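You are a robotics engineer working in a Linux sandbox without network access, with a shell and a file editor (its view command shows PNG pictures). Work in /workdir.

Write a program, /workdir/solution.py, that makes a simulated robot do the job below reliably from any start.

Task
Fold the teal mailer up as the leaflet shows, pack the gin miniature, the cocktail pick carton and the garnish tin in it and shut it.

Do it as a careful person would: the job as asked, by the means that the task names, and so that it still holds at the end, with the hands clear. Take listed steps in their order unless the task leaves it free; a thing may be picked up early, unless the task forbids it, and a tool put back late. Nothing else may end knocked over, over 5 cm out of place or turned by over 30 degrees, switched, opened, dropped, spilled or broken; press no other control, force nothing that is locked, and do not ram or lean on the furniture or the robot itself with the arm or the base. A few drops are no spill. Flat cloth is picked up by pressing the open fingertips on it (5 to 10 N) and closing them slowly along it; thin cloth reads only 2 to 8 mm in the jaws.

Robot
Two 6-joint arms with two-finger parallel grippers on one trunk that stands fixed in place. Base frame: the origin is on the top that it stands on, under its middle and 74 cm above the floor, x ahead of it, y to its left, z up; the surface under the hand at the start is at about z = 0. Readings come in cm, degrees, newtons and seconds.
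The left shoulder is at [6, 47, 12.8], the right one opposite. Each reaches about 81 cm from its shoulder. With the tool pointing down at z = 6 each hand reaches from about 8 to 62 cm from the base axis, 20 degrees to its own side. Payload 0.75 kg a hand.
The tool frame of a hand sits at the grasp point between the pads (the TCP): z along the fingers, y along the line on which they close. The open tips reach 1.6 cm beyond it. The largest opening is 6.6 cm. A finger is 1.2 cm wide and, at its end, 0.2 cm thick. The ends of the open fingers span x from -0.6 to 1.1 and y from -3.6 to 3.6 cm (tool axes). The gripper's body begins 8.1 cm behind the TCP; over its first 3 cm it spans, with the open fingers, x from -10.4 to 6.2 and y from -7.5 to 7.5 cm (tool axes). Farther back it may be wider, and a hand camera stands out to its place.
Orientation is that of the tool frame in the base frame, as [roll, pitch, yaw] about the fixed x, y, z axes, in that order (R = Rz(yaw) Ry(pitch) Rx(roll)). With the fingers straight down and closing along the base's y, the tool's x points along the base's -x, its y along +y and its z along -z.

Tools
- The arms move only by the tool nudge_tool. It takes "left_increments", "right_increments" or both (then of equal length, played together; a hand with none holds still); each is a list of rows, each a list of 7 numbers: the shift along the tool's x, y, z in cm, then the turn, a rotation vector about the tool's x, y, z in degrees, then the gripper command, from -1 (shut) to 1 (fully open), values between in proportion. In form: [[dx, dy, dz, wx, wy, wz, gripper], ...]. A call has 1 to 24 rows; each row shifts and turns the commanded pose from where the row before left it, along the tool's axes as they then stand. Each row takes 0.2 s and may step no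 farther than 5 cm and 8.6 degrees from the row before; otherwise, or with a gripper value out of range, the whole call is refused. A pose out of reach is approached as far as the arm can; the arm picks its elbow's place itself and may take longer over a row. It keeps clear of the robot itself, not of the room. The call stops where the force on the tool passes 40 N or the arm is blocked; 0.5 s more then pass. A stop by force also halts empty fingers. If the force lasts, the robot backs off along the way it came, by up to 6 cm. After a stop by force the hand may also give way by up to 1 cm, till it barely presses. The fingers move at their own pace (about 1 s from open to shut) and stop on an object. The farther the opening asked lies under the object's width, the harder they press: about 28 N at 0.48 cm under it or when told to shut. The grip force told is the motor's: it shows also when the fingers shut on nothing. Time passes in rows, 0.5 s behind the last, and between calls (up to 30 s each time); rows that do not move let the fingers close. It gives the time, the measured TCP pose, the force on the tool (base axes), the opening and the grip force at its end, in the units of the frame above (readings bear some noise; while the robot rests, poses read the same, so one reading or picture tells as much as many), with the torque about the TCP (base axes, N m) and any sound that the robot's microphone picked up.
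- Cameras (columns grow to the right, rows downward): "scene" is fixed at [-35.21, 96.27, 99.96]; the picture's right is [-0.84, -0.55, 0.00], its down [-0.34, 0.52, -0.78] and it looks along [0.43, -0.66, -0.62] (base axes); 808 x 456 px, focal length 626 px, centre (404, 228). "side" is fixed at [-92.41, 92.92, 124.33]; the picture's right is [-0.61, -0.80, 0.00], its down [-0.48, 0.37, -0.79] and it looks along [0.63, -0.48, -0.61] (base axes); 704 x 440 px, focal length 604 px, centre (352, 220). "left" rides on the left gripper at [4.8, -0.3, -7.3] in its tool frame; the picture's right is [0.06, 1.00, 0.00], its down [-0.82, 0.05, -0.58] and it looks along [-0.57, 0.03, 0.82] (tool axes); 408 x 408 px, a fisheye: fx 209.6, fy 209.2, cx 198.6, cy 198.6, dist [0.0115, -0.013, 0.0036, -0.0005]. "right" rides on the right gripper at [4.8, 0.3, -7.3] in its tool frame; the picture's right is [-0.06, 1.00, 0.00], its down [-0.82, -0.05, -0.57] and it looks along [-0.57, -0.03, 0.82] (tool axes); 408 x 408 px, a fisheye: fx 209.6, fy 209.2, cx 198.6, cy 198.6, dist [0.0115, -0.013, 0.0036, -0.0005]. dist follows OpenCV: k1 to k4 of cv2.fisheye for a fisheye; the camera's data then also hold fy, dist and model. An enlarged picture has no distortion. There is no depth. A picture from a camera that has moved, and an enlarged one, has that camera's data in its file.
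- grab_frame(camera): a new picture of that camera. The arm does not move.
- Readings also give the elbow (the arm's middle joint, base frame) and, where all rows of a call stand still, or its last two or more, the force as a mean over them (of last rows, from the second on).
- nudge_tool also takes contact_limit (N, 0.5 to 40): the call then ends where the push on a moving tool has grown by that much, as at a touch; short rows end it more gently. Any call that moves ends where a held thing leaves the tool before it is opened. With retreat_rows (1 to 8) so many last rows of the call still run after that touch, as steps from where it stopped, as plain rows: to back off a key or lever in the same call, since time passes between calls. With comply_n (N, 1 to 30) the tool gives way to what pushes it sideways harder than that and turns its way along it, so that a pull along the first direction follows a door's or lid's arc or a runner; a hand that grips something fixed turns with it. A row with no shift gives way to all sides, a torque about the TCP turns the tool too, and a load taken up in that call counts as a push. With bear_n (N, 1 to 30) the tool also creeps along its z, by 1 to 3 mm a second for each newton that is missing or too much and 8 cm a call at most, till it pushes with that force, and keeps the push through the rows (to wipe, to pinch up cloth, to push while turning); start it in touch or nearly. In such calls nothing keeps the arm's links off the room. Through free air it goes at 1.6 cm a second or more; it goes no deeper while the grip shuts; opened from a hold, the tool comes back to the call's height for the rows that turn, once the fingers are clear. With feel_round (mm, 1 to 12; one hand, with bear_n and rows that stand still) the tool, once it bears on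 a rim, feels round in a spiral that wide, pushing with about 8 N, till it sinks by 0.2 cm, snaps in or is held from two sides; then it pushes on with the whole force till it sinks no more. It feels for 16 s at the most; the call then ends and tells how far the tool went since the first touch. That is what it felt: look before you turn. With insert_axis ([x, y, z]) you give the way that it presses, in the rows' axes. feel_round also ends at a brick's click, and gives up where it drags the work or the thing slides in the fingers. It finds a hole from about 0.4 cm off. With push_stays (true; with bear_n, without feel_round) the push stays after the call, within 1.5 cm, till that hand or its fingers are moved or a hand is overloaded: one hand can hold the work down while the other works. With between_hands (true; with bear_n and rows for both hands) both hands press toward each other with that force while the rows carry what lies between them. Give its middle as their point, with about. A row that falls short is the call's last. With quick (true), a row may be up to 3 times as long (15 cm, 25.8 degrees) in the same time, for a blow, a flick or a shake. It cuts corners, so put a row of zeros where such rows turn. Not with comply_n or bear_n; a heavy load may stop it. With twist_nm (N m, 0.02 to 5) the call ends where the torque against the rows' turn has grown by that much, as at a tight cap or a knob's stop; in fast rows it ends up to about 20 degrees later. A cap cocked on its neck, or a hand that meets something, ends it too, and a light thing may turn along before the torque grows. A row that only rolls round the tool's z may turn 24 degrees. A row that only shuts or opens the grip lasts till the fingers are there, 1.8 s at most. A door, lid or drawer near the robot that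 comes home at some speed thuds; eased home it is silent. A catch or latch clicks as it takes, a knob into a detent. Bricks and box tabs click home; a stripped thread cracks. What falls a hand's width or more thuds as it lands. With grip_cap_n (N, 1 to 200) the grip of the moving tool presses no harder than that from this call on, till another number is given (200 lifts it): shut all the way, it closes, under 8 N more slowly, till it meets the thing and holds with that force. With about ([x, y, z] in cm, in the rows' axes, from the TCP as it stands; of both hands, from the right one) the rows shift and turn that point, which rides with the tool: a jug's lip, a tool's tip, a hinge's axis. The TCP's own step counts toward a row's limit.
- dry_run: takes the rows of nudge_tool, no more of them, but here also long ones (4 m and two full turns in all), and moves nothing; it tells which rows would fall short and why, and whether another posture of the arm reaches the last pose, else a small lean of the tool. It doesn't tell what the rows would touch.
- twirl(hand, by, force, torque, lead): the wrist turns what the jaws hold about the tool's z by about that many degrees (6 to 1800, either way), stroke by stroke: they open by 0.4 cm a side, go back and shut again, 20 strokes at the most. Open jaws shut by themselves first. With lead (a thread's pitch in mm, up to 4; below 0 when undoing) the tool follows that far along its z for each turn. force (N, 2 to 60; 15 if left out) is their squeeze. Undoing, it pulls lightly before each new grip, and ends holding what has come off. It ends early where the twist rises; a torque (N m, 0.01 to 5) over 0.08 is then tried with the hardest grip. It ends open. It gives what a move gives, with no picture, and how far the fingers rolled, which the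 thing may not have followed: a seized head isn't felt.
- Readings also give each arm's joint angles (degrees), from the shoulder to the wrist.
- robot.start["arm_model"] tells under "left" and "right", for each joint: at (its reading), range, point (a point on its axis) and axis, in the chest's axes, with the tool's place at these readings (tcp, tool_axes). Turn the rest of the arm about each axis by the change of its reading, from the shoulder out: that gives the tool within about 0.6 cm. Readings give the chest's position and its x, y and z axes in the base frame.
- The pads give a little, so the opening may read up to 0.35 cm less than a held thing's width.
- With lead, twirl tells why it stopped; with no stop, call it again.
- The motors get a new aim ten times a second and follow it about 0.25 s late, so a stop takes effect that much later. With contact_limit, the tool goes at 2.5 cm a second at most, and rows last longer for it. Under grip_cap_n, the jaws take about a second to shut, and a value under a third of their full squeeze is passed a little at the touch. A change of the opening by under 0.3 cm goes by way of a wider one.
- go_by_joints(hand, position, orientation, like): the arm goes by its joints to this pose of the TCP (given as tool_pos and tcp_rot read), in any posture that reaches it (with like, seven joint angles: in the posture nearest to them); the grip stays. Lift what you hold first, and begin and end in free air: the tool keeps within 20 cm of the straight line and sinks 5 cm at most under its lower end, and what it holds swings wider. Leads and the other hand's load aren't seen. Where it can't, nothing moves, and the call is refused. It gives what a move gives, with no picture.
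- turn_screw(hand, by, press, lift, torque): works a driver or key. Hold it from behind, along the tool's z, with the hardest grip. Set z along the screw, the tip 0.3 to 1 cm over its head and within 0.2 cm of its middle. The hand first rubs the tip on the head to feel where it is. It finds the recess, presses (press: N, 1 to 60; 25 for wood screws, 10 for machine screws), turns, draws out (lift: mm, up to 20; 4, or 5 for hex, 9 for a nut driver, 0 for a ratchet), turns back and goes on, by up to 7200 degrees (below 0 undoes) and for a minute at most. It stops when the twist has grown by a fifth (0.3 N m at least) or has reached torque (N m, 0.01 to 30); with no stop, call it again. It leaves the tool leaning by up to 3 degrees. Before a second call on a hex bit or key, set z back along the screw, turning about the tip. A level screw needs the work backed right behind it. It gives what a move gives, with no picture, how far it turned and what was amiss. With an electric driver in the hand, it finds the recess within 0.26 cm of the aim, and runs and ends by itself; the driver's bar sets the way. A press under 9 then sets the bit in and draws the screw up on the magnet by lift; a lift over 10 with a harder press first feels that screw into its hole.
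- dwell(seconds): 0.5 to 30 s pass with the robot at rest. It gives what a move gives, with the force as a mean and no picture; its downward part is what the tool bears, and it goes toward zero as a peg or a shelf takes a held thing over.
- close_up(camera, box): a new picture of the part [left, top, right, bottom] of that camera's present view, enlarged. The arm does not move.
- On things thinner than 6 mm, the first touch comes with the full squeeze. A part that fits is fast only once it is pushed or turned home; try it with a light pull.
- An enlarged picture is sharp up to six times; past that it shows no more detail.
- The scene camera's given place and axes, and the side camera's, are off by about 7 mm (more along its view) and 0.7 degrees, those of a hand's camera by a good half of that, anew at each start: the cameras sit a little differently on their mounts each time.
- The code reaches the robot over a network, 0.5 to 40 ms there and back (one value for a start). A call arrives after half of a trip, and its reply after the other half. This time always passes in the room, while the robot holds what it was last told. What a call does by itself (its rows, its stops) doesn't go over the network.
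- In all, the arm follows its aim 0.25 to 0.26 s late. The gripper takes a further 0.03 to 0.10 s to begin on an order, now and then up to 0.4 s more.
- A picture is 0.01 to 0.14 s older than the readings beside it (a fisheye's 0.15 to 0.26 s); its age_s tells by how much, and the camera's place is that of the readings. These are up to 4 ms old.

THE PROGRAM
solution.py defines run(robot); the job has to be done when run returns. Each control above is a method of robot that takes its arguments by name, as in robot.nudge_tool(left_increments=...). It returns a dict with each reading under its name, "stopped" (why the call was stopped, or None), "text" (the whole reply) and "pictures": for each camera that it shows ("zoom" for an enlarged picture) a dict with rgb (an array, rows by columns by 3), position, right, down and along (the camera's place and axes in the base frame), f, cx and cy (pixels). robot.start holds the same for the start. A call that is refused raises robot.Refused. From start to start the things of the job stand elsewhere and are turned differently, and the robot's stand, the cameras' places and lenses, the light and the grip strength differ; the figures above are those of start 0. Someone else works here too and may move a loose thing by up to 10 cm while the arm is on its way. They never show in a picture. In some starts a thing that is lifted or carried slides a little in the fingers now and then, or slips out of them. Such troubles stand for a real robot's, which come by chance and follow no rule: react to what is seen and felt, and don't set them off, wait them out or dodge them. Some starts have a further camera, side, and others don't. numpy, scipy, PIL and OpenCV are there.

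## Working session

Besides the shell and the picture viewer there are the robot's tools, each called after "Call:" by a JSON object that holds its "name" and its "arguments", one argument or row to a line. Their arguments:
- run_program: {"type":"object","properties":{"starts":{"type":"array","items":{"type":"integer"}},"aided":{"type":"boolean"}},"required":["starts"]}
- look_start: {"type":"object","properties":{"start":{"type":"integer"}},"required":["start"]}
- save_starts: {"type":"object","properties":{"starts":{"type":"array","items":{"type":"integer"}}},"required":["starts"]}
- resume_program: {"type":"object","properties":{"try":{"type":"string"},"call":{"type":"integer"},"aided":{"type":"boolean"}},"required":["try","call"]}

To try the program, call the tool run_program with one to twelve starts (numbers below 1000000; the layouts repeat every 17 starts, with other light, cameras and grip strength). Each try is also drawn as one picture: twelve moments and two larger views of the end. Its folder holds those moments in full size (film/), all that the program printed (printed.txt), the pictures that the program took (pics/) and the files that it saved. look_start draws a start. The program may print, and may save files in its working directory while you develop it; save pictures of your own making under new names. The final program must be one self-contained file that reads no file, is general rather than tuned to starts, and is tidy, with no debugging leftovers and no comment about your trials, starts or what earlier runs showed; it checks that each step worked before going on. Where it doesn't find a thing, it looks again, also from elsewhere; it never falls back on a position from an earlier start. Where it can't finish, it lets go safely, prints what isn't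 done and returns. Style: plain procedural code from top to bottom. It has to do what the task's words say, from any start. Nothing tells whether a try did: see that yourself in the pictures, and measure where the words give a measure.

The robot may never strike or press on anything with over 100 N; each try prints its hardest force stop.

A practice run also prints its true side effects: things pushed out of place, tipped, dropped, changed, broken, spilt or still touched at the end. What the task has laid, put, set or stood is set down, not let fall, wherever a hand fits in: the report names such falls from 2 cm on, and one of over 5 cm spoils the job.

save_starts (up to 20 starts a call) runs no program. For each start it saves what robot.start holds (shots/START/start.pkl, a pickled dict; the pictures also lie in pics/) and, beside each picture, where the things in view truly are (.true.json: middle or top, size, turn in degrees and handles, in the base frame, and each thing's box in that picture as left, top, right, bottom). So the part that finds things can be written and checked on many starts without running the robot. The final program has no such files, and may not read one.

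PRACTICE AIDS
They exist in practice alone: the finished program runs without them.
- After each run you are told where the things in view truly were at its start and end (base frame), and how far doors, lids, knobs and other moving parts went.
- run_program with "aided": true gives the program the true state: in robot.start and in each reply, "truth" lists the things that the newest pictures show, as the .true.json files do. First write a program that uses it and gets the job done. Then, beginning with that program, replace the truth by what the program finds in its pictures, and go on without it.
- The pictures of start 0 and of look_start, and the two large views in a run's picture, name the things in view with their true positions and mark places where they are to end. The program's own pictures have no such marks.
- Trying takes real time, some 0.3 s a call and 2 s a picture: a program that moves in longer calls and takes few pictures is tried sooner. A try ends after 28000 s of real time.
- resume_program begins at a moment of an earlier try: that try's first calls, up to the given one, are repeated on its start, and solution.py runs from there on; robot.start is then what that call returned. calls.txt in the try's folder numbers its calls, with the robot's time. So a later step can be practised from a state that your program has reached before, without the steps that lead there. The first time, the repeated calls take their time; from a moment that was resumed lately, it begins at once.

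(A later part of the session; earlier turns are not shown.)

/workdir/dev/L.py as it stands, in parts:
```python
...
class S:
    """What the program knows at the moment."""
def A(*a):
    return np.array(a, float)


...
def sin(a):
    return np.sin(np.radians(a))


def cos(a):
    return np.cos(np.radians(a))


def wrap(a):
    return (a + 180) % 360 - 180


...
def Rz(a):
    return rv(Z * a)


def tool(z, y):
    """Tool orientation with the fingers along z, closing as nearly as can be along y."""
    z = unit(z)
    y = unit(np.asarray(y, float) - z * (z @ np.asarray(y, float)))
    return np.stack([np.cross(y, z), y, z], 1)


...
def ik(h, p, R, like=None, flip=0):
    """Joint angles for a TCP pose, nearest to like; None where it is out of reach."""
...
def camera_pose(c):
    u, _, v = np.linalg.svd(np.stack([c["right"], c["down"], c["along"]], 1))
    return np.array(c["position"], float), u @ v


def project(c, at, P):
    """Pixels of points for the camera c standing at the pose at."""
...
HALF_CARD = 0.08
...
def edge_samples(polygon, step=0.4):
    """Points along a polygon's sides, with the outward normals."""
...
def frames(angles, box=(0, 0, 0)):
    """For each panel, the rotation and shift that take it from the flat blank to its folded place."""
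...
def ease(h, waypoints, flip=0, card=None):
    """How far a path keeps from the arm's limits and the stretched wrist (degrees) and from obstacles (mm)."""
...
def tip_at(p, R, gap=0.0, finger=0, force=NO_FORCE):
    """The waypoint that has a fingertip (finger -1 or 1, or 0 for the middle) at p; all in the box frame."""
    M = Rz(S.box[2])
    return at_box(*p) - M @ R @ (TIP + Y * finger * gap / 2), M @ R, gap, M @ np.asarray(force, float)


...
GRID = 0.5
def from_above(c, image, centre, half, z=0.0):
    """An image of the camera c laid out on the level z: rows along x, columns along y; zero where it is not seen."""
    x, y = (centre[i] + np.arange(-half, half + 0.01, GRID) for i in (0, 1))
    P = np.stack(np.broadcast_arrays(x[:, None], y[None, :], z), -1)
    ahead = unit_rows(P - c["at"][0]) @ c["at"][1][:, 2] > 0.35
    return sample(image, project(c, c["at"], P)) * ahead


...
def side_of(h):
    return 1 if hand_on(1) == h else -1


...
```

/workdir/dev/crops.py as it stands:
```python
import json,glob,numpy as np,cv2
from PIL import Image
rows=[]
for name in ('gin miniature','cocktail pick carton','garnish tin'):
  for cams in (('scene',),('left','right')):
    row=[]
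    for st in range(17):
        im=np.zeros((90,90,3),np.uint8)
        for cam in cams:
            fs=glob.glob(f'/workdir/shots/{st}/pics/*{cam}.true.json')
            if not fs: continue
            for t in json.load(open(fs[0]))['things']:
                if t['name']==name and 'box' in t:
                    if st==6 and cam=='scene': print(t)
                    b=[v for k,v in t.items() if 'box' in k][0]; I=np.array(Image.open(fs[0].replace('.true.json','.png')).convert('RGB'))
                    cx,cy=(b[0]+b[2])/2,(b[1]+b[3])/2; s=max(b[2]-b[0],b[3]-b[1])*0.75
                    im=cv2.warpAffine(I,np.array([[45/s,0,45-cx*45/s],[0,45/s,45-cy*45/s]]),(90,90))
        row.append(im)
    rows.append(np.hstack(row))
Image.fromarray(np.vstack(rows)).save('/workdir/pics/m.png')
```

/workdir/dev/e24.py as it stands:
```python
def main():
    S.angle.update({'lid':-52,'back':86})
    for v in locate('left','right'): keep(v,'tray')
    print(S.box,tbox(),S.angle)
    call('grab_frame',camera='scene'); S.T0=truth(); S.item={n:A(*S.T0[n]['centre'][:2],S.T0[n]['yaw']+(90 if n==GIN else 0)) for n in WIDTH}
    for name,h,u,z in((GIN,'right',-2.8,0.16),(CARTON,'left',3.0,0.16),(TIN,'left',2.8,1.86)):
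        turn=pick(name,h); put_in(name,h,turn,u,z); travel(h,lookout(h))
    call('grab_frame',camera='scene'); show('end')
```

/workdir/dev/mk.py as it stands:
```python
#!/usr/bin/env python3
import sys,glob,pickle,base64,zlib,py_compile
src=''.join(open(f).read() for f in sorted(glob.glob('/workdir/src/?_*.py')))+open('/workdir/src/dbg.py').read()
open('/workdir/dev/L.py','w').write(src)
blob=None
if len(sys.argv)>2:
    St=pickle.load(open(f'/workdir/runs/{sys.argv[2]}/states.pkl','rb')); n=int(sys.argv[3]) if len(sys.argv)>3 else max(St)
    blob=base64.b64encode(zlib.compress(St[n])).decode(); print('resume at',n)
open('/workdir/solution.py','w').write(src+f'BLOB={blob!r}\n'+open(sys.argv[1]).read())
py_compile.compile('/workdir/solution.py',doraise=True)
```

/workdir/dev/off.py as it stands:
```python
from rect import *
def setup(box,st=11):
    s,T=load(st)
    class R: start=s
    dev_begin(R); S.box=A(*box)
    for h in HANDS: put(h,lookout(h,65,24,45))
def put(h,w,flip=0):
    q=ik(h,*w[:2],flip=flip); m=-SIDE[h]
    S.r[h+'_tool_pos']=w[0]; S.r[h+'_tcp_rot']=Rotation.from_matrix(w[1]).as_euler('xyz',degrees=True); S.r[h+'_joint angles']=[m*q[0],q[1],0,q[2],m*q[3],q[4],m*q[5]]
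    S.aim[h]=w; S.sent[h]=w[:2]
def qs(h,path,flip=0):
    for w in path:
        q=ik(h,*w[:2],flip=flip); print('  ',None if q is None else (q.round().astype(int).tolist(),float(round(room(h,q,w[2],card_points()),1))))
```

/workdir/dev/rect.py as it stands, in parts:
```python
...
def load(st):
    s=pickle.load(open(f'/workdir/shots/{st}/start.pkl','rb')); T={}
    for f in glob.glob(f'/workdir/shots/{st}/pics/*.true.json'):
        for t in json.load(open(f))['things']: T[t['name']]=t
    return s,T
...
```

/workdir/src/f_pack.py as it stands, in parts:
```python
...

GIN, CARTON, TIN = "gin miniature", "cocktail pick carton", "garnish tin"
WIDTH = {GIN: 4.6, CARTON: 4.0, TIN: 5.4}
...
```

View /workdir/pics/m.png

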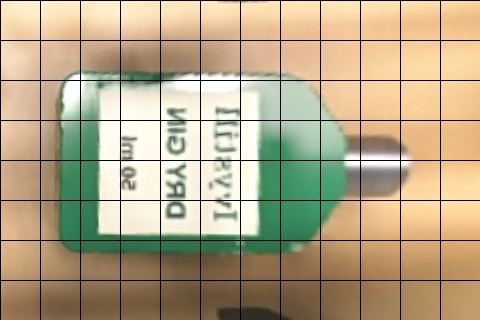

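```bash
cd /workdir; cat > src/d_things.py <<'E'


# ---------------------------------------------------------------- finding the things to pack
# A thing's place is (x, y, heading of its long axis); the bottle's heading is toward its cap.

GIN, CARTON, TIN = "gin miniature", "cocktail pick carton", "garnish tin"
WIDTH = {GIN: 4.6, CARTON: 4.0, TIN: 5.4}
HEIGHT = {GIN: 2.0, CARTON: 1.7, TIN: 1.8}
OUTLINE = {GIN: np.array([(-4.55, 2.1), (-4.55, -2.1), (-4.3, -2.3), (1.3, -2.3), (2.2, -1.7), (2.7, -0.7), (2.7, 0.7),
                          (2.2, 1.7), (1.3, 2.3), (-4.3, 2.3)]),
           CARTON: np.array([(-4.5, 2.0), (-4.5, -2.0), (4.5, -2.0), (4.5, 2.0)]),
           TIN: np.array([(2.7 * cos(a), 2.7 * sin(a)) for a in range(0, 360, 15)])}
HUES = {GIN: (85, 160), CARTON: (-30, 14), TIN: (40.5, 110)}
HEADINGS = {GIN: range(0, 360, 12), CARTON: range(0, 180, 12), TIN: (0,)}


def colours(c):
    """Hue (-60 to 300 degrees), saturation and brightness of a picture."""
    if "hsv" not in c:
        hue, saturation, value = cv2.cvtColor(c["rgb"].astype(np.float32) / 255, cv2.COLOR_RGB2HSV).transpose(2, 0, 1)
        c["hsv"] = np.where(hue > 300, hue - 360, hue), saturation, value
    return c["hsv"]


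def coloured(c, low, high, least=0.3):
    hue, saturation, value = colours(c)
    return (hue > low) & (hue < high) & (saturation > least) & (value > 0.1) & (saturation * value > 0.06)


def likeness(c, name):
    """1 where a picture has the thing's colour, a little less on white (labels, glare), -1 on wood and card."""
    _, saturation, value = colours(c)
    own = coloured(c, *HUES[name])
    white = (saturation < 0.17) & (value > 0.45)
    return np.where(own, 1, np.where(white, 0.6, -1.0 * coloured(c, -30, 205, 0.2))).astype(np.float32)


def thing_mask(c, at, name, R, t):
    """The pixels that a thing with the pose R, t covers."""
    P = edge_samples(OUTLINE[name], 0.8)[0]
    P = np.r_[P, np.c_[OUTLINE[name], OUTLINE[name][:, 0]]] * [1, 1, 0]
    px = project(c, at, np.r_[P + 0.1 * Z, P + Z * (HEIGHT[name] - 0.1)] @ R.T + t)
    mask = np.zeros(c["rgb"].shape[:2], np.uint8)
    cv2.fillConvexPoly(mask, cv2.convexHull(np.round(8 * (px - 0.5)).astype(np.int32)), 1, shift=3)
    return mask


def fit_thing(c, at, name, placed, steps):
    """The numbers x for which the thing at placed(x) covers its colour best, and how well it then fits (up to 1)."""
    like = likeness(c, name)
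    soft = cv2.GaussianBlur(like, (0, 0), 1.5)

    def gain(x):
        return cv2.mean(soft, mask := thing_mask(c, at, name, *placed(x)))[0] * cv2.countNonZero(mask)

    x = np.zeros(len(steps))
    best = gain(x)
    for scale in (1, 0.5, 0.25, 0.12, 0.06):
        for _ in range(8):
            score, y = max(((gain(x + d), x + d) for d in np.r_[np.diag(steps), -np.diag(steps)] * scale if d.any()),
                           key=lambda trial: trial[0])
            if score <= best:
                break
            best, x = score, y
    mask = thing_mask(c, at, name, *placed(x))
    if cv2.countNonZero(mask) < 60:
        return x, 0.0
    n = 2 * int(np.sqrt(mask.sum()) / 6) + 5
    ring = cv2.dilate(mask, np.ones((n, n), np.uint8)) > cv2.dilate(mask, np.ones((3, 3), np.uint8))
    share = coloured(c, *HUES[name])[mask > 0].mean()
    return x, (like[mask > 0].mean() - max(0, like[ring].mean() + 0.3)) * min(1, 0.6 + 2 * share)


def spot_thing(c, name, centre=(20, 0), within=66, z=0.0):
    """How well (up to 1), and where, a thing that rests at the height z fits a picture best."""
    top = from_above(c, likeness(c, name), centre, within + 7, z + 0.6 * HEIGHT[name]).astype(np.float32)
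    n, trials = int(7 / GRID), []
    for heading in HEADINGS[name]:
        shape = np.zeros((2 * n + 1, 2 * n + 1), np.uint8)
        corners = (OUTLINE[name] @ Rz(heading)[:2, :2].T / GRID + n)[:, ::-1]
        cv2.fillPoly(shape, [np.round(8 * corners).astype(np.int32)], 1, shift=3)
        ring = cv2.dilate(shape, np.ones((9, 9), np.uint8)) - cv2.dilate(shape, np.ones((3, 3), np.uint8))
        match = cv2.matchTemplate(top, np.float32(shape / shape.sum() - 0.5 * ring / ring.sum()), cv2.TM_CCORR)
        _, score, _, (j, i) = cv2.minMaxLoc(match)
        trials.append((score, A(centre[0] - within + i * GRID, centre[1] - within + j * GRID, heading)))
    place = max(trials, key=lambda trial: trial[0])[1]
    best = (-9, place)
    for start in [place, place + [0, 0, 180]][:1 + (name == GIN)]:
        x, quality = fit_thing(c, c["at"], name, lambda x: (Rz(start[2] + x[2]), A(*(start + x)[:2], z)),
                               A(0.8, 0.8, 8 * (name != TIN)))
        best = max(best, (quality, start + x), key=lambda trial: trial[0])
    return best
E
cat > dev/ti.py <<'E'
from rect import *
import time
def err(name,p,t):
    d=wrap(p[2]-t['yaw']-(90 if name==GIN else 0)); d=0 if name==TIN else d if name==GIN else (d+90)%180-90
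    return f"({p[0]-t['centre'][0]:.1f},{p[1]-t['centre'][1]:.1f},{d:.0f})"
if len(sys.argv)<2:
  for st in range(17):
    s,T=load(st); line=f'{st:2}'
    for name in WIDTH:
        line+=' | '
        for cam,c in s['pictures'].items():
            c['at']=camera_pose(c); q,p=spot_thing(c,name)
            ok=name in T and np.hypot(*(p[:2]-T[name]['centre'][:2]))<5
            if ok or q>0.3: line+=f" {cam[:2]}{q:.2f}"+(err(name,p,T[name]) if ok else 'XXX')
    print(line)
else:
  for r in sys.argv[1:]:
    for tag,c,T,*_ in pickle.load(open(f'/workdir/runs/{r}/data.pkl','rb')):
        for name in WIDTH:
            if name in T and (name in tag or 'tray' in tag) and 'held' not in tag:
                t0=time.time(); q,p=spot_thing(c,name,z=T[name]['foot_top_z'][0]); print(tag,name[:3],f'{q:.2f}',err(name,p,T[name]),f'{time.time()-t0:.2f}s')
E
sed -i '/^GIN, CARTON/,/^HEIGHT/d' src/f_pack.py; python3 dev/mk.py dev/e24.py; cd dev; python3 ti.py; python3 ti.py 042_start6
```

```text
 0 |  sc0.15(-0.4,-1.2,4) le0.31XXX |  sc0.68(-0.9,-1.1,0) ri0.87(1.3,-1.2,6) le0.31XXX si0.42(1.1,0.1,1) |  sc0.17(-0.4,-1.8,0) ri0.79(0.3,-1.1,0) si0.17(0.4,-0.9,0)
 1 |  sc0.38(-1.2,0.8,-180) ri0.36XXX le0.35XXX si0.31XXX |  sc0.79(0.3,-1.5,1) ri0.95(0.8,-0.3,2) le0.35XXX si0.82(-0.4,0.3,0) |  sc0.14(0.2,-2.9,0) ri0.61(1.4,-0.8,0) le0.35XXX si0.12(-0.6,-1.5,0)
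 2 |  si0.42(-0.2,3.2,180) |  sc0.78(0.3,0.7,0) si0.52(0.1,1.0,2) |  sc0.59(-0.1,-0.3,0) ri0.75(-1.7,1.6,0) si0.19(-0.0,0.9,0)
 3 |  sc0.22(-0.3,0.1,-2) si0.03(-0.1,0.4,-1) |  sc0.55(-0.3,0.9,1) si0.52(-0.5,1.3,8) |  sc0.14(-0.6,1.7,0) le0.59(-1.6,1.5,0) si0.13(-0.9,1.6,0)
 4 |  sc0.19(1.9,-0.7,2) ri0.52XXX si0.36XXX |  sc0.70(2.7,-1.5,-3) ri0.61(-1.3,-3.3,6) le0.92(-2.2,0.0,-3) |  sc0.42(2.6,0.1,0) si0.37(-0.5,-0.3,0)
 5 |  ri-0.08(0.2,-0.1,-13) |  sc0.80(2.6,-2.6,3) |  sc0.39(2.4,-2.4,0) le0.96(-1.1,-1.2,0) si0.40(-0.3,-0.2,0)
 6 |  sc0.31XXX |  sc0.78(0.3,0.5,3) le0.88(3.9,1.9,-71) si0.64(-0.4,0.2,12) |  sc0.44(-0.2,-0.6,0) ri0.35(-1.0,1.9,0) le0.52(2.4,-0.6,0) si0.05(-1.7,1.4,0)
 7 |  sc0.31XXX ri0.46(0.2,0.8,-3) |  sc0.86(2.2,0.2,0) le0.98(0.0,-1.8,1) si0.56(0.4,-0.1,-0) |  sc0.33(1.8,0.2,0) ri0.82(-0.1,4.3,0) le0.63(0.2,-2.3,0)
 8 |  sc0.33(-1.2,-0.2,2) ri0.17(-1.3,-2.9,3) |  sc0.88(-1.0,0.7,-0) le0.88(0.6,-1.4,3) si0.67(0.2,-1.4,5) |  sc0.02(-1.8,2.2,0) le0.70(0.0,-1.2,0) si0.06(-0.3,-1.1,0)
 9 |  sc0.35(0.1,1.4,9) ri0.43(0.0,-3.6,5) |  sc0.66(0.7,1.1,-0) si0.56(0.1,-0.4,1) |  sc0.12(-0.5,2.8,0) si0.61(-0.3,-0.6,0)
10 |  ri0.28(-2.0,-2.6,-31) |  sc0.75(0.4,-1.4,-2) le0.89(-0.2,-3.1,4) si0.61(1.2,-1.1,6) |  sc0.17(0.3,-0.7,0) le0.12(0.3,-2.5,0) si0.21(1.0,-0.8,0)
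11 |  sc0.35(-2.4,1.3,-5) si0.18(1.6,-0.7,-8) |  sc0.65(-2.3,2.0,1) si0.79(1.0,-1.1,-2) |  sc0.63(-2.1,1.6,0) le0.88(1.2,1.2,0) si0.59(0.5,-1.2,0)
12 |  sc0.14(0.8,-0.0,15) |  sc0.55(0.3,-0.8,-8) ri0.76(0.5,3.4,-5) le0.86(0.2,-0.1,1) si0.65(-0.1,-1.6,-1) |  sc0.47(0.4,-0.9,0)
13 |  sc0.41(-1.0,1.4,-3) si0.11(0.7,0.5,6) |  sc0.86(-1.1,1.7,1) ri0.78(-1.2,0.1,-2) le0.92(0.5,-0.8,3) si0.35(0.8,-0.3,-6) |  sc0.55(-2.6,3.7,0) si0.34(0.3,-0.3,0)
14 |  sc0.09(2.3,0.3,-15) ri0.50(-1.4,-1.2,-7) si0.34XXX |  sc0.84(0.9,0.2,-1) ri0.37XXX le0.98(0.9,0.3,1) si0.87(-1.4,-0.0,0) |  sc0.09(-0.2,-0.7,0) le0.70(0.4,0.3,0) si0.37(-2.1,-0.6,0)
15 |  |  sc0.74(0.3,-0.4,2) ri0.31XXX le0.76(-0.4,-0.8,2) si0.90(0.1,-0.2,-2) |  sc0.12(-0.1,0.3,0) le0.21(-0.4,0.1,0) si0.27(-0.4,-0.6,0)
16 |  |  sc0.84(1.3,0.9,2) le0.95(0.6,1.8,-5) si0.70(-0.4,2.2,-6) |  sc0.16(0.4,1.6,0) si0.23(-2.1,3.0,0)
tray gin 0.29 (-24.1,46.0,-60) 0.08s
tray coc 0.79 (-0.9,-0.6,1) 0.03s
tray gar 0.09 (-41.2,-10.2,0) 0.03s
tray gin 0.45 (-0.2,0.0,-4) 0.07s
tray coc 0.32 (-20.6,-32.1,61) 0.04s
tray gar 0.38 (-1.2,2.1,0) 0.03s
look gin miniature gin 0.58 (-0.1,0.0,1) 0.08s
look gin miniature gin 0.49 (-0.2,0.1,2) 0.08s
packed gin miniature gin 0.47 (-0.4,0.3,1) 0.09s
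look cocktail pick carton coc 0.86 (-0.7,0.2,1) 0.04s
look cocktail pick carton coc 0.88 (-0.7,0.2,1) 0.05s
packed cocktail pick carton coc 0.91 (-0.6,0.1,1) 0.04s
look garnish tin gar 0.74 (-0.8,-0.2,0) 0.03s
look garnish tin gar 0.63 (-0.9,-0.2,0) 0.03s
packed garnish tin gar 0.10 (-0.6,-33.9,0) 0.03s
```

```bash
cd /workdir; python3 - <<'E'
s=open('src/d_things.py').read()
a=s.index('def colours(c)'); b=s.index('def thing_mask')
s=s[:a]+'''def colours(c):
    """A picture's pixels sorted by colour; the wood of the table tells the colour of the light."""
    if "colours" not in c:
        hue, saturation, value = cv2.cvtColor(c["rgb"].astype(np.float32) / 255, cv2.COLOR_RGB2HSV).transpose(2, 0, 1)
        hue = np.where(hue > 300, hue - 360, hue)
        vivid = (saturation > 0.25) & (saturation * value > 0.06)
        wood = vivid & (hue > 18) & (hue < 42) & (value > 0.3)
        h, s, v = (np.median(k[wood]) for k in (hue, saturation, value)) if wood.sum() > 1500 else (30, 0.45, 0.7)
        yellow = (hue > h + 11) | (hue > h + 3) & (saturation > s + 0.25)
        c["colours"] = {GIN: vivid & (hue > 75) & (hue < 160), CARTON: vivid & (hue > -30) & (hue < 14),
                        TIN: vivid & yellow & (hue < 115) & (saturation > 0.3), "vivid": vivid & (hue < 205),
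                        "white": (saturation < 0.62 * s) & (value > 0.7 * v) & ((hue > h + 4) | (saturation < 0.12)),
                        "wood": vivid & (np.abs(hue - h) < 9) & (saturation > 0.6 * s) & (value > 0.55 * v),
                        "teal": vivid & (hue > 160) & (hue < 205)}
    return c["colours"]


def likeness(c, name):
    """1 where a picture has the thing's colour, a little less on white (labels, glare), -1 on other colours."""
    kind = colours(c)
    return np.where(kind[name], 1, np.where(kind["white"], 0.7, -1.0 * kind["vivid"])).astype(np.float32)


'''+s[b:]
s=s.replace('HUES = {GIN: (85, 160), CARTON: (-30, 14), TIN: (40.5, 110)}\n','').replace('coloured(c, *HUES[name])','colours(c)[name]')
open('src/d_things.py','w').write(s)
s=open('dev/crops.py').read()
s=s.replace("import json","from rect import *\nimport json").replace("im=np.zeros((90,90,3),np.uint8)","im=np.zeros((180,90,3),np.uint8)").replace("im=cv2.warpAffine(I,np.array([[45/s,0,45-cx*45/s],[0,45/s,45-cy*45/s]]),(90,90))","Lk=np.uint8(127+127*likeness({'rgb':I},name)); im=np.vstack([cv2.warpAffine(J,np.array([[45/s,0,45-cx*45/s],[0,45/s,45-cy*45/s]]),(90,90)) for J in (I,np.dstack([Lk]*3))])").replace("'cocktail pick carton',","")
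open('dev/crops.py','w').write(s)
E
python3 dev/mk.py dev/e24.py; cd dev; python3 crops.py >/dev/null; python3 ti.py | cut -d'|' -f1,2,4;  python3 ti.py 042_start6
```

```text
 0 |  sc0.44(-0.5,-1.0,6) ri0.31XXX si0.39(1.4,-0.5,10) |  sc0.51(-0.9,-1.3,0) ri0.82(0.3,-1.1,0) si0.43(0.8,-0.3,0)
 1 |  sc0.62(0.4,-0.8,3) ri0.39XXX si0.52(-0.3,0.4,-8) |  sc0.44(0.7,-2.5,0) ri0.62(1.5,-0.6,0) si0.37(-0.6,-0.5,0)
 2 |  sc0.46(0.8,0.7,-6) si0.66(0.1,1.2,1) |  sc0.67(0.0,0.2,0) ri0.83(-1.7,1.5,0) si0.31(0.0,0.8,0)
 3 |  sc0.54(-0.3,0.1,0) si0.29(2.1,1.1,162) |  sc0.52(-0.3,1.0,0) le0.73(-1.6,1.5,0) si0.48(-0.4,1.4,0)
 4 |  sc0.44(1.9,-0.7,2) ri0.69XXX |  sc0.51(2.8,-0.6,0) ri0.41XXX si0.73(-0.4,-0.2,0)
 5 |  sc0.28(3.4,-2.7,-16) ri0.37(0.1,0.1,-10) |  sc0.80(2.5,-2.2,0) ri0.36XXX le0.95(-0.8,-1.2,0) si0.59(-0.1,-0.1,0)
 6 |  sc0.23(0.1,0.7,-10) ri0.09(-2.0,-4.0,169) si0.27(-0.7,-1.6,-164) |  sc0.51(-0.1,-0.2,0) ri0.54(-1.1,1.3,0) le0.62(2.4,-0.6,0) si0.63(-1.2,0.5,0)
 7 |  ri0.64(1.1,2.7,176) |  sc0.62(1.7,0.1,0) ri0.87(-0.1,3.9,0) le0.68(0.2,-2.3,0)
 8 |  sc0.49(-1.2,-0.2,2) ri0.33(-1.2,-2.5,5) si0.34(0.3,-1.2,3) |  sc0.53(-1.1,1.4,0) le0.84(0.0,-1.2,0) si0.60(-0.0,-1.5,0)
 9 |  sc0.54(-0.1,1.4,3) ri0.71(-0.1,-3.8,3) si0.30XXX |  sc0.70(0.3,1.2,0) si0.75(-0.2,-0.5,0)
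10 |  ri0.45(-1.8,-2.6,-17) si0.27(0.9,-1.1,0) |  sc0.39(0.2,-1.1,0) le0.31(0.3,-2.6,0) si0.55(1.1,-1.3,0)
11 |  sc0.61(-2.8,0.8,-5) si0.40(1.1,-1.2,-5) |  sc0.78(-2.0,1.7,0) ri0.12(1.7,-2.0,0) le0.90(1.4,1.1,0) si0.70(0.7,-1.0,0)
12 |  sc0.35(-1.2,-1.4,-175) si0.49(-2.0,-1.8,-173) |  sc0.55(0.4,-0.9,0) si0.34XXX
13 |  sc0.53(-1.0,1.4,-3) si0.40(1.7,-1.5,167) |  sc0.77(-1.9,2.7,0) si0.61(0.5,-0.2,0)
14 |  sc0.36(2.3,0.3,-15) ri0.61(-1.0,-3.0,177) si0.31XXX |  sc0.56(0.3,-0.6,0) ri0.36XXX le0.86(0.5,0.3,0) si0.62(-1.9,-0.1,0)
15 |  sc0.44(0.4,-0.2,6) si0.40(-0.4,-0.1,-6) |  sc0.45(0.3,-0.6,0) le0.12(-0.4,0.1,0) si0.52(-0.3,-0.2,0)
16 |  sc0.47(3.1,0.3,180) |  sc0.57(0.7,1.3,0) si0.37(-1.6,3.5,0)
tray gin 0.28 (-26.3,44.6,104) 0.07s
tray coc 0.79 (-0.9,-0.6,1) 0.03s
tray gar 0.32 (-0.8,-0.3,0) 0.02s
tray gin 0.62 (-0.3,0.0,-1) 0.07s
tray coc 0.36 (-20.5,-32.0,62) 0.04s
tray gar 0.49 (-1.0,1.3,0) 0.02s
look gin miniature gin 0.72 (2.3,18.6,116) 0.08s
look gin miniature gin 0.76 (2.4,19.1,78) 0.09s
packed gin miniature gin 0.38 (-0.3,0.3,1) 0.08s
look cocktail pick carton coc 0.92 (-0.7,0.2,1) 0.04s
look cocktail pick carton coc 0.93 (-0.7,0.2,1) 0.04s
packed cocktail pick carton coc 0.97 (-0.6,0.1,0) 0.04s
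look garnish tin gar 0.78 (-0.9,-0.1,0) 0.03s
look garnish tin gar 0.75 (-1.0,-0.0,0) 0.03s
packed garnish tin gar 0.14 (-0.8,-33.8,0) 0.02s
```

View /workdir/pics/m.png

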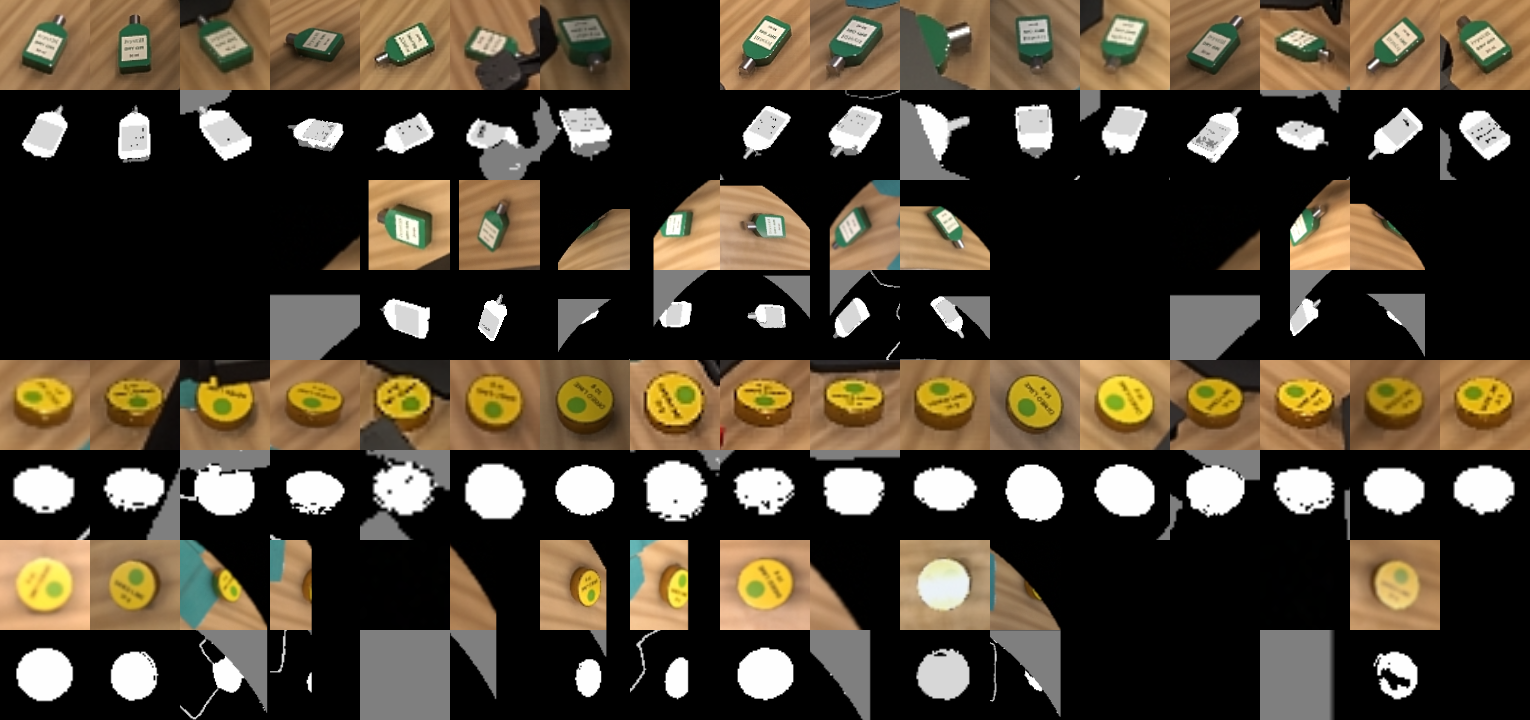

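```bash
cd /workdir; python3 - <<'E'
s=open('src/d_things.py').read()
s=s.replace("yellow = (hue > h + 11) | (hue > h + 3) & (saturation > s + 0.25)","yellow = (hue > h + 11) | (hue > h - 4) & (saturation > s + 0.27)")
s=s.replace("(value > 0.7 * v) & ((hue > h + 4)","(value > 0.5 * v) & ((hue > h + 4)")
s=s.replace('''    share = colours(c)[name][mask > 0].mean()
    return x, (like[mask > 0].mean() - max(0, like[ring].mean() + 0.3)) * min(1, 0.6 + 2 * share)
''','''    core, kind = cv2.erode(mask, np.ones((3, 3), np.uint8)) > 0, colours(c)
    share = min(kind[name][core].mean(), kind["white"][core].mean()) if name == GIN else kind[name][core].mean() + 0.1
    return x, (like[core].mean() - max(0, like[ring].mean() + 0.4)) * min(1, 6 * share)
''').replace("countNonZero(mask) < 60","countNonZero(mask) < 100")
s=s.replace('''    top = from_above(c, likeness(c, name), centre, within + 7, z + 0.6 * HEIGHT[name]).astype(np.float32)
    n, trials = int(7 / GRID), []
''','''    top, own, white = (from_above(c, np.float32(image), centre, within + 7, z + 0.6 * HEIGHT[name]).astype(np.float32)
                       for image in (likeness(c, name), colours(c)[name], colours(c)["white"]))
    n, trials = int(7 / GRID), []
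    own, white = (cv2.blur(image, (11, 11))[n:-n, n:-n] for image in (own, white))
    bonus = 2 * np.minimum(np.minimum(own, white if name == GIN else 1), 0.25)
''').replace("cv2.minMaxLoc(match)","cv2.minMaxLoc(match + bonus)")
open('src/d_things.py','w').write(s)
E
python3 dev/mk.py dev/e24.py; cd dev; python3 ti.py | sed 's/([^)]*)//g';  python3 ti.py 042_start6
```

```text
 0 |  sc0.65 si0.69 |  sc1.00 ri1.00 si0.63 |  sc0.98 ri1.00 si0.64
 1 |  sc0.75 si0.69 |  sc1.00 ri1.00 si1.00 |  sc0.91 ri0.88 si0.97
 2 |  sc0.73 si0.83 |  sc1.00 ri0.49XXX si0.74 |  sc0.86 ri0.97
 3 |  sc0.69 si0.57 |  sc0.63 si0.74 |  sc0.97 ri1.00 le0.93 si0.99
 4 |  sc0.72 ri0.81XXX |  sc0.98 ri0.87 le0.97 si0.54 |  sc0.87 ri0.37XXX si1.00
 5 |  sc0.40 ri0.57 |  sc0.94 |  sc1.00 ri0.50XXX le1.00 si0.92
 6 |  sc0.45 ri0.00 si0.68 |  sc0.97 le0.98 si0.93 |  sc0.96 ri1.00 le0.79 si1.00
 7 |  ri0.74 |  sc1.00 le1.00 si0.79 |  sc0.97 ri1.00 le0.86 si0.31
 8 |  sc0.69 ri0.49 si0.69 |  sc0.99 le1.00 si0.96 |  sc0.95 le1.00 si1.00
 9 |  sc0.72 ri0.81 |  sc0.80 si0.60 |  sc1.00 si1.00
10 |  sc0.07 ri0.52 si0.45 |  sc0.98 le1.00 si0.91 |  sc0.98 ri0.35XXX le0.40 si1.00
11 |  sc0.76 si0.71 |  sc0.72 si1.00 |  sc0.99 ri0.14 le0.98 si1.00
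12 |  sc0.63 si0.62 |  sc0.68 ri0.78 le0.97 si0.96 |  sc0.99 si0.35
13 |  sc0.68 si0.64 |  sc0.99 ri0.94 le1.00 si0.33 |  sc0.99 si0.95
14 |  sc0.68 ri0.71 si0.17 |  sc0.99 ri0.39XXX le1.00 si0.97 |  sc0.97 ri0.48XXX le1.00 si0.99
15 |  sc0.62 si0.67 |  sc0.93 le0.97 si0.99 |  sc0.98 le0.31 si0.96
16 |  sc0.73 si0.25 |  sc1.00 le0.99 si0.96 |  sc1.00 si0.97
tray gin 0.00 (-24.3,46.0,-60) 0.08s
tray coc 0.99 (-0.9,-0.6,1) 0.04s
tray gar 0.38 (-0.8,-0.3,0) 0.04s
tray gin 0.83 (-0.3,0.0,-1) 0.08s
tray coc 0.39 (67.4,34.5,-8) 0.05s
tray gar 1.00 (-1.1,0.4,0) 0.04s
look gin miniature gin 0.81 (-0.1,0.0,1) 0.09s
look gin miniature gin 0.70 (-0.2,0.1,2) 0.09s
packed gin miniature gin 0.62 (-0.3,0.3,1) 0.09s
look cocktail pick carton coc 0.98 (-0.7,0.2,1) 0.05s
look cocktail pick carton coc 0.98 (-0.7,0.2,1) 0.06s
packed cocktail pick carton coc 0.99 (-0.6,0.1,0) 0.05s
look garnish tin gar 0.89 (-0.9,-0.1,0) 0.04s
look garnish tin gar 0.83 (-1.0,-0.0,0) 0.04s
packed garnish tin gar 0.98 (-1.1,0.4,0) 0.04s
```

```bash
cd /workdir; cat > dev/p1.py <<'E'
from off import *
def lid_at(h,lid,u,v,n,e,sy,gap,finger=0):
    s=side_of(h); R,t=frames({'back':87,'lid':lid})['lid']
    return tip_at(R@A(s*u,v,HALF_CARD+n)+t,R@tool(A(-s*cos(e),-sin(e),0),sy*Z),gap,finger*sy)
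for X0 in (22,26):
  setup((X0,0,90)); S.angle={'front':90,'back':87,'lid':-52,**{(n,s):90 for s in(1,-1) for n in('outer','top','inner','front ear','back ear')}}
  h='left'
  for lid in (-54,-30,0,25):
    S.angle['lid']=lid
    for e in (-15,0,15,30,45):
        out=[]
        for sy in (1,-1):
            for flip in (0,1):
                path=[lid_at(h,lid,14,17,-2,e,sy,6.6,1)]+[lid_at(h,lid,7.7+3.3*cos(a),17,3.3*sin(a),e,sy,6.6,1) for a in (0,45,90,135)]+[lid_at(h,lid,4.6,17,0.5,e,sy,1.2)]
                q=ik(h,*path[-1][:2],flip=flip)
                out.append(f'{ease(h,path,flip):4.0f}'+(f'({q[3]:4.0f},{q[4]:4.0f},{q[5]:4.0f})' if q is not None else ''))
        print(X0,lid,e,*out)
E
cd dev; python3 p1.py
```

```text
22 -54 -15  -40(-143,  92,-127)  -40(  37, -92,  53)  -47(-142,  92,  53)  -47(  38, -92,-127)
22 -54 0  -25(-166,  80,-126)  -25(  14, -80,  54)  -32(-164,  80,  54)  -32(  16, -80,-126)
22 -54 15   -9( 167,  64,-118)   -9( -13, -64,  62)  -13( 169,  65,  61)  -13( -11, -65,-119)
22 -54 30    5( 135,  52, -99)    5( -45, -52,  81)    1( 137,  53,  79)    1( -43, -53,-101)
22 -54 45    3( 103,  51, -75)    3( -77, -51, 105)    3( 105,  51, 104)    3( -75, -51, -76)
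22 -30 -15    0(-147,  96,-151)  -16(  33, -96,  29)  -47(-146,  96,  30)  -47(  34, -96,-150)
22 -30 0    7(-160,  75,-152)    3(  20, -75,  28)  -23(-159,  76,  28)  -23(  21, -76,-152)
22 -30 15  -99(-177,  49,-148)   10(   3, -49,  32)  -99(-175,  51,  32)    6(   5, -51,-148)
22 -30 30   11( 150,  27,-122)   11( -30, -27,  58)   15( 153,  28,  55)   15( -27, -28,-125)
22 -30 45    9(  88,  24, -64)    9( -92, -24, 116)    3(  90,  24, 113)    3( -90, -24, -67)
22 0 -15  -99(-153,  98, 179)  -14(  27, -98,  -1)  -30(-153,  99,  -0)  -99(  27, -99, 180)
22 0 0  -99(-152,  73, 174)   10(  28, -73,  -6)   -1(-152,  74,  -5)  -99(  28, -74, 175)
22 0 15    5(-146,  45, 164)   10(  34, -45, -16)   12(-146,  47, -15)    3(  34, -47, 165)
22 0 30   11(-120,  21, 136)   11(  60, -21, -44)   17(-123,  22, -41)   17(  57, -22, 139)
22 0 45    9( -40,  18,  55)    9( 140, -18,-125)    3( -43,  18,-122)    3( 137, -18,  58)
22 25 -15   14(-159,  96, 154)   -6(  21, -96, -26)  -25(-159,  97, -25)  -25(  21, -97, 155)
22 25 0   12(-146,  74, 147)   12(  34, -74, -33)    2(-147,  75, -32)    2(  33, -75, 148)
22 25 15   10(-127,  53, 130)   10(  53, -53, -50)   14(-128,  54, -48)   14(  52, -54, 132)
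22 25 30   11( -97,  42, 102)   11(  83, -42, -78)   17( -98,  42, -76)   17(  82, -42, 104)
22 25 45    9( -64,  44,  70)    9( 116, -44,-110)    3( -65,  43,-109)    3( 115, -43,  71)
26 -54 -15  -40(-135,  91,-130)  -40(  45, -91,  50)  -47(-134,  91,  50)  -47(  46, -91,-130)
26 -54 0  -25(-156,  78,-128)  -25(  24, -78,  52)  -32(-155,  79,  52)  -32(  25, -79,-128)
26 -54 15   -9( 179,  63,-122)   -9(  -1, -63,  58)  -99(-180,  64,  58)  -13(   0, -64,-122)
26 -54 30    5( 147,  50,-104)    5( -33, -50,  76)    1( 149,  50,  75)    1( -31, -50,-105)
26 -54 45    8( 112,  47, -78)    8( -68, -47, 102)    3( 113,  47, 101)    3( -67, -47, -79)
26 -30 -15    0(-139,  94,-154)   -8(  41, -94,  26)  -47(-139,  95,  27)  -47(  41, -95,-153)
26 -30 0   12(-151,  74,-156)    7(  29, -74,  24)  -23(-150,  75,  25)  -23(  30, -75,-155)
26 -30 15    2(-164,  49,-154)   10(  16, -49,  26)    4(-163,  51,  26)    6(  17, -51,-154)
26 -30 30    4( 169,  25,-136)   11( -11, -25,  44)    1( 172,  26,  43)   15(  -8, -26,-137)
26 -30 45    9(  93,  18, -64)    9( -87, -18, 116)    3(  97,  18, 112)    3( -83, -18, -68)
26 0 -15  -99(-146,  95, 176)   -8(  34, -95,  -4)  -30(-146,  96,  -3)  -99(  34, -96, 177)
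26 0 0   -3(-143,  72, 170)   12(  37, -72, -10)   -1(-143,  73,  -9)  -99(  37, -73, 171)
26 0 15   10(-135,  47, 158)   10(  45, -47, -22)   14(-136,  48, -21)   11(  44, -48, 159)
26 0 30   11(-108,  26, 129)   11(  72, -26, -51)   17(-111,  27, -48)   17(  69, -27, 132)
26 0 45    9( -47,  23,  66)    9( 133, -23,-114)    3( -50,  22,-111)    3( 130, -22,  69)
26 25 -15   14(-151,  94, 152)   -1(  29, -94, -28)  -25(-152,  95, -28)  -25(  28, -95, 152)
26 25 0   12(-138,  73, 143)   12(  42, -73, -37)    2(-139,  74, -36)    2(  41, -74, 144)
26 25 15   10(-119,  55, 126)   10(  61, -55, -54)   14(-120,  56, -52)   14(  60, -56, 128)
26 25 30   11( -91,  46,  99)   11(  89, -46, -81)   17( -92,  46, -79)   17(  88, -46, 101)
26 25 45    9( -62,  48,  70)    9( 118, -48,-110)    3( -63,  48,-108)    3( 117, -48,  72)
```

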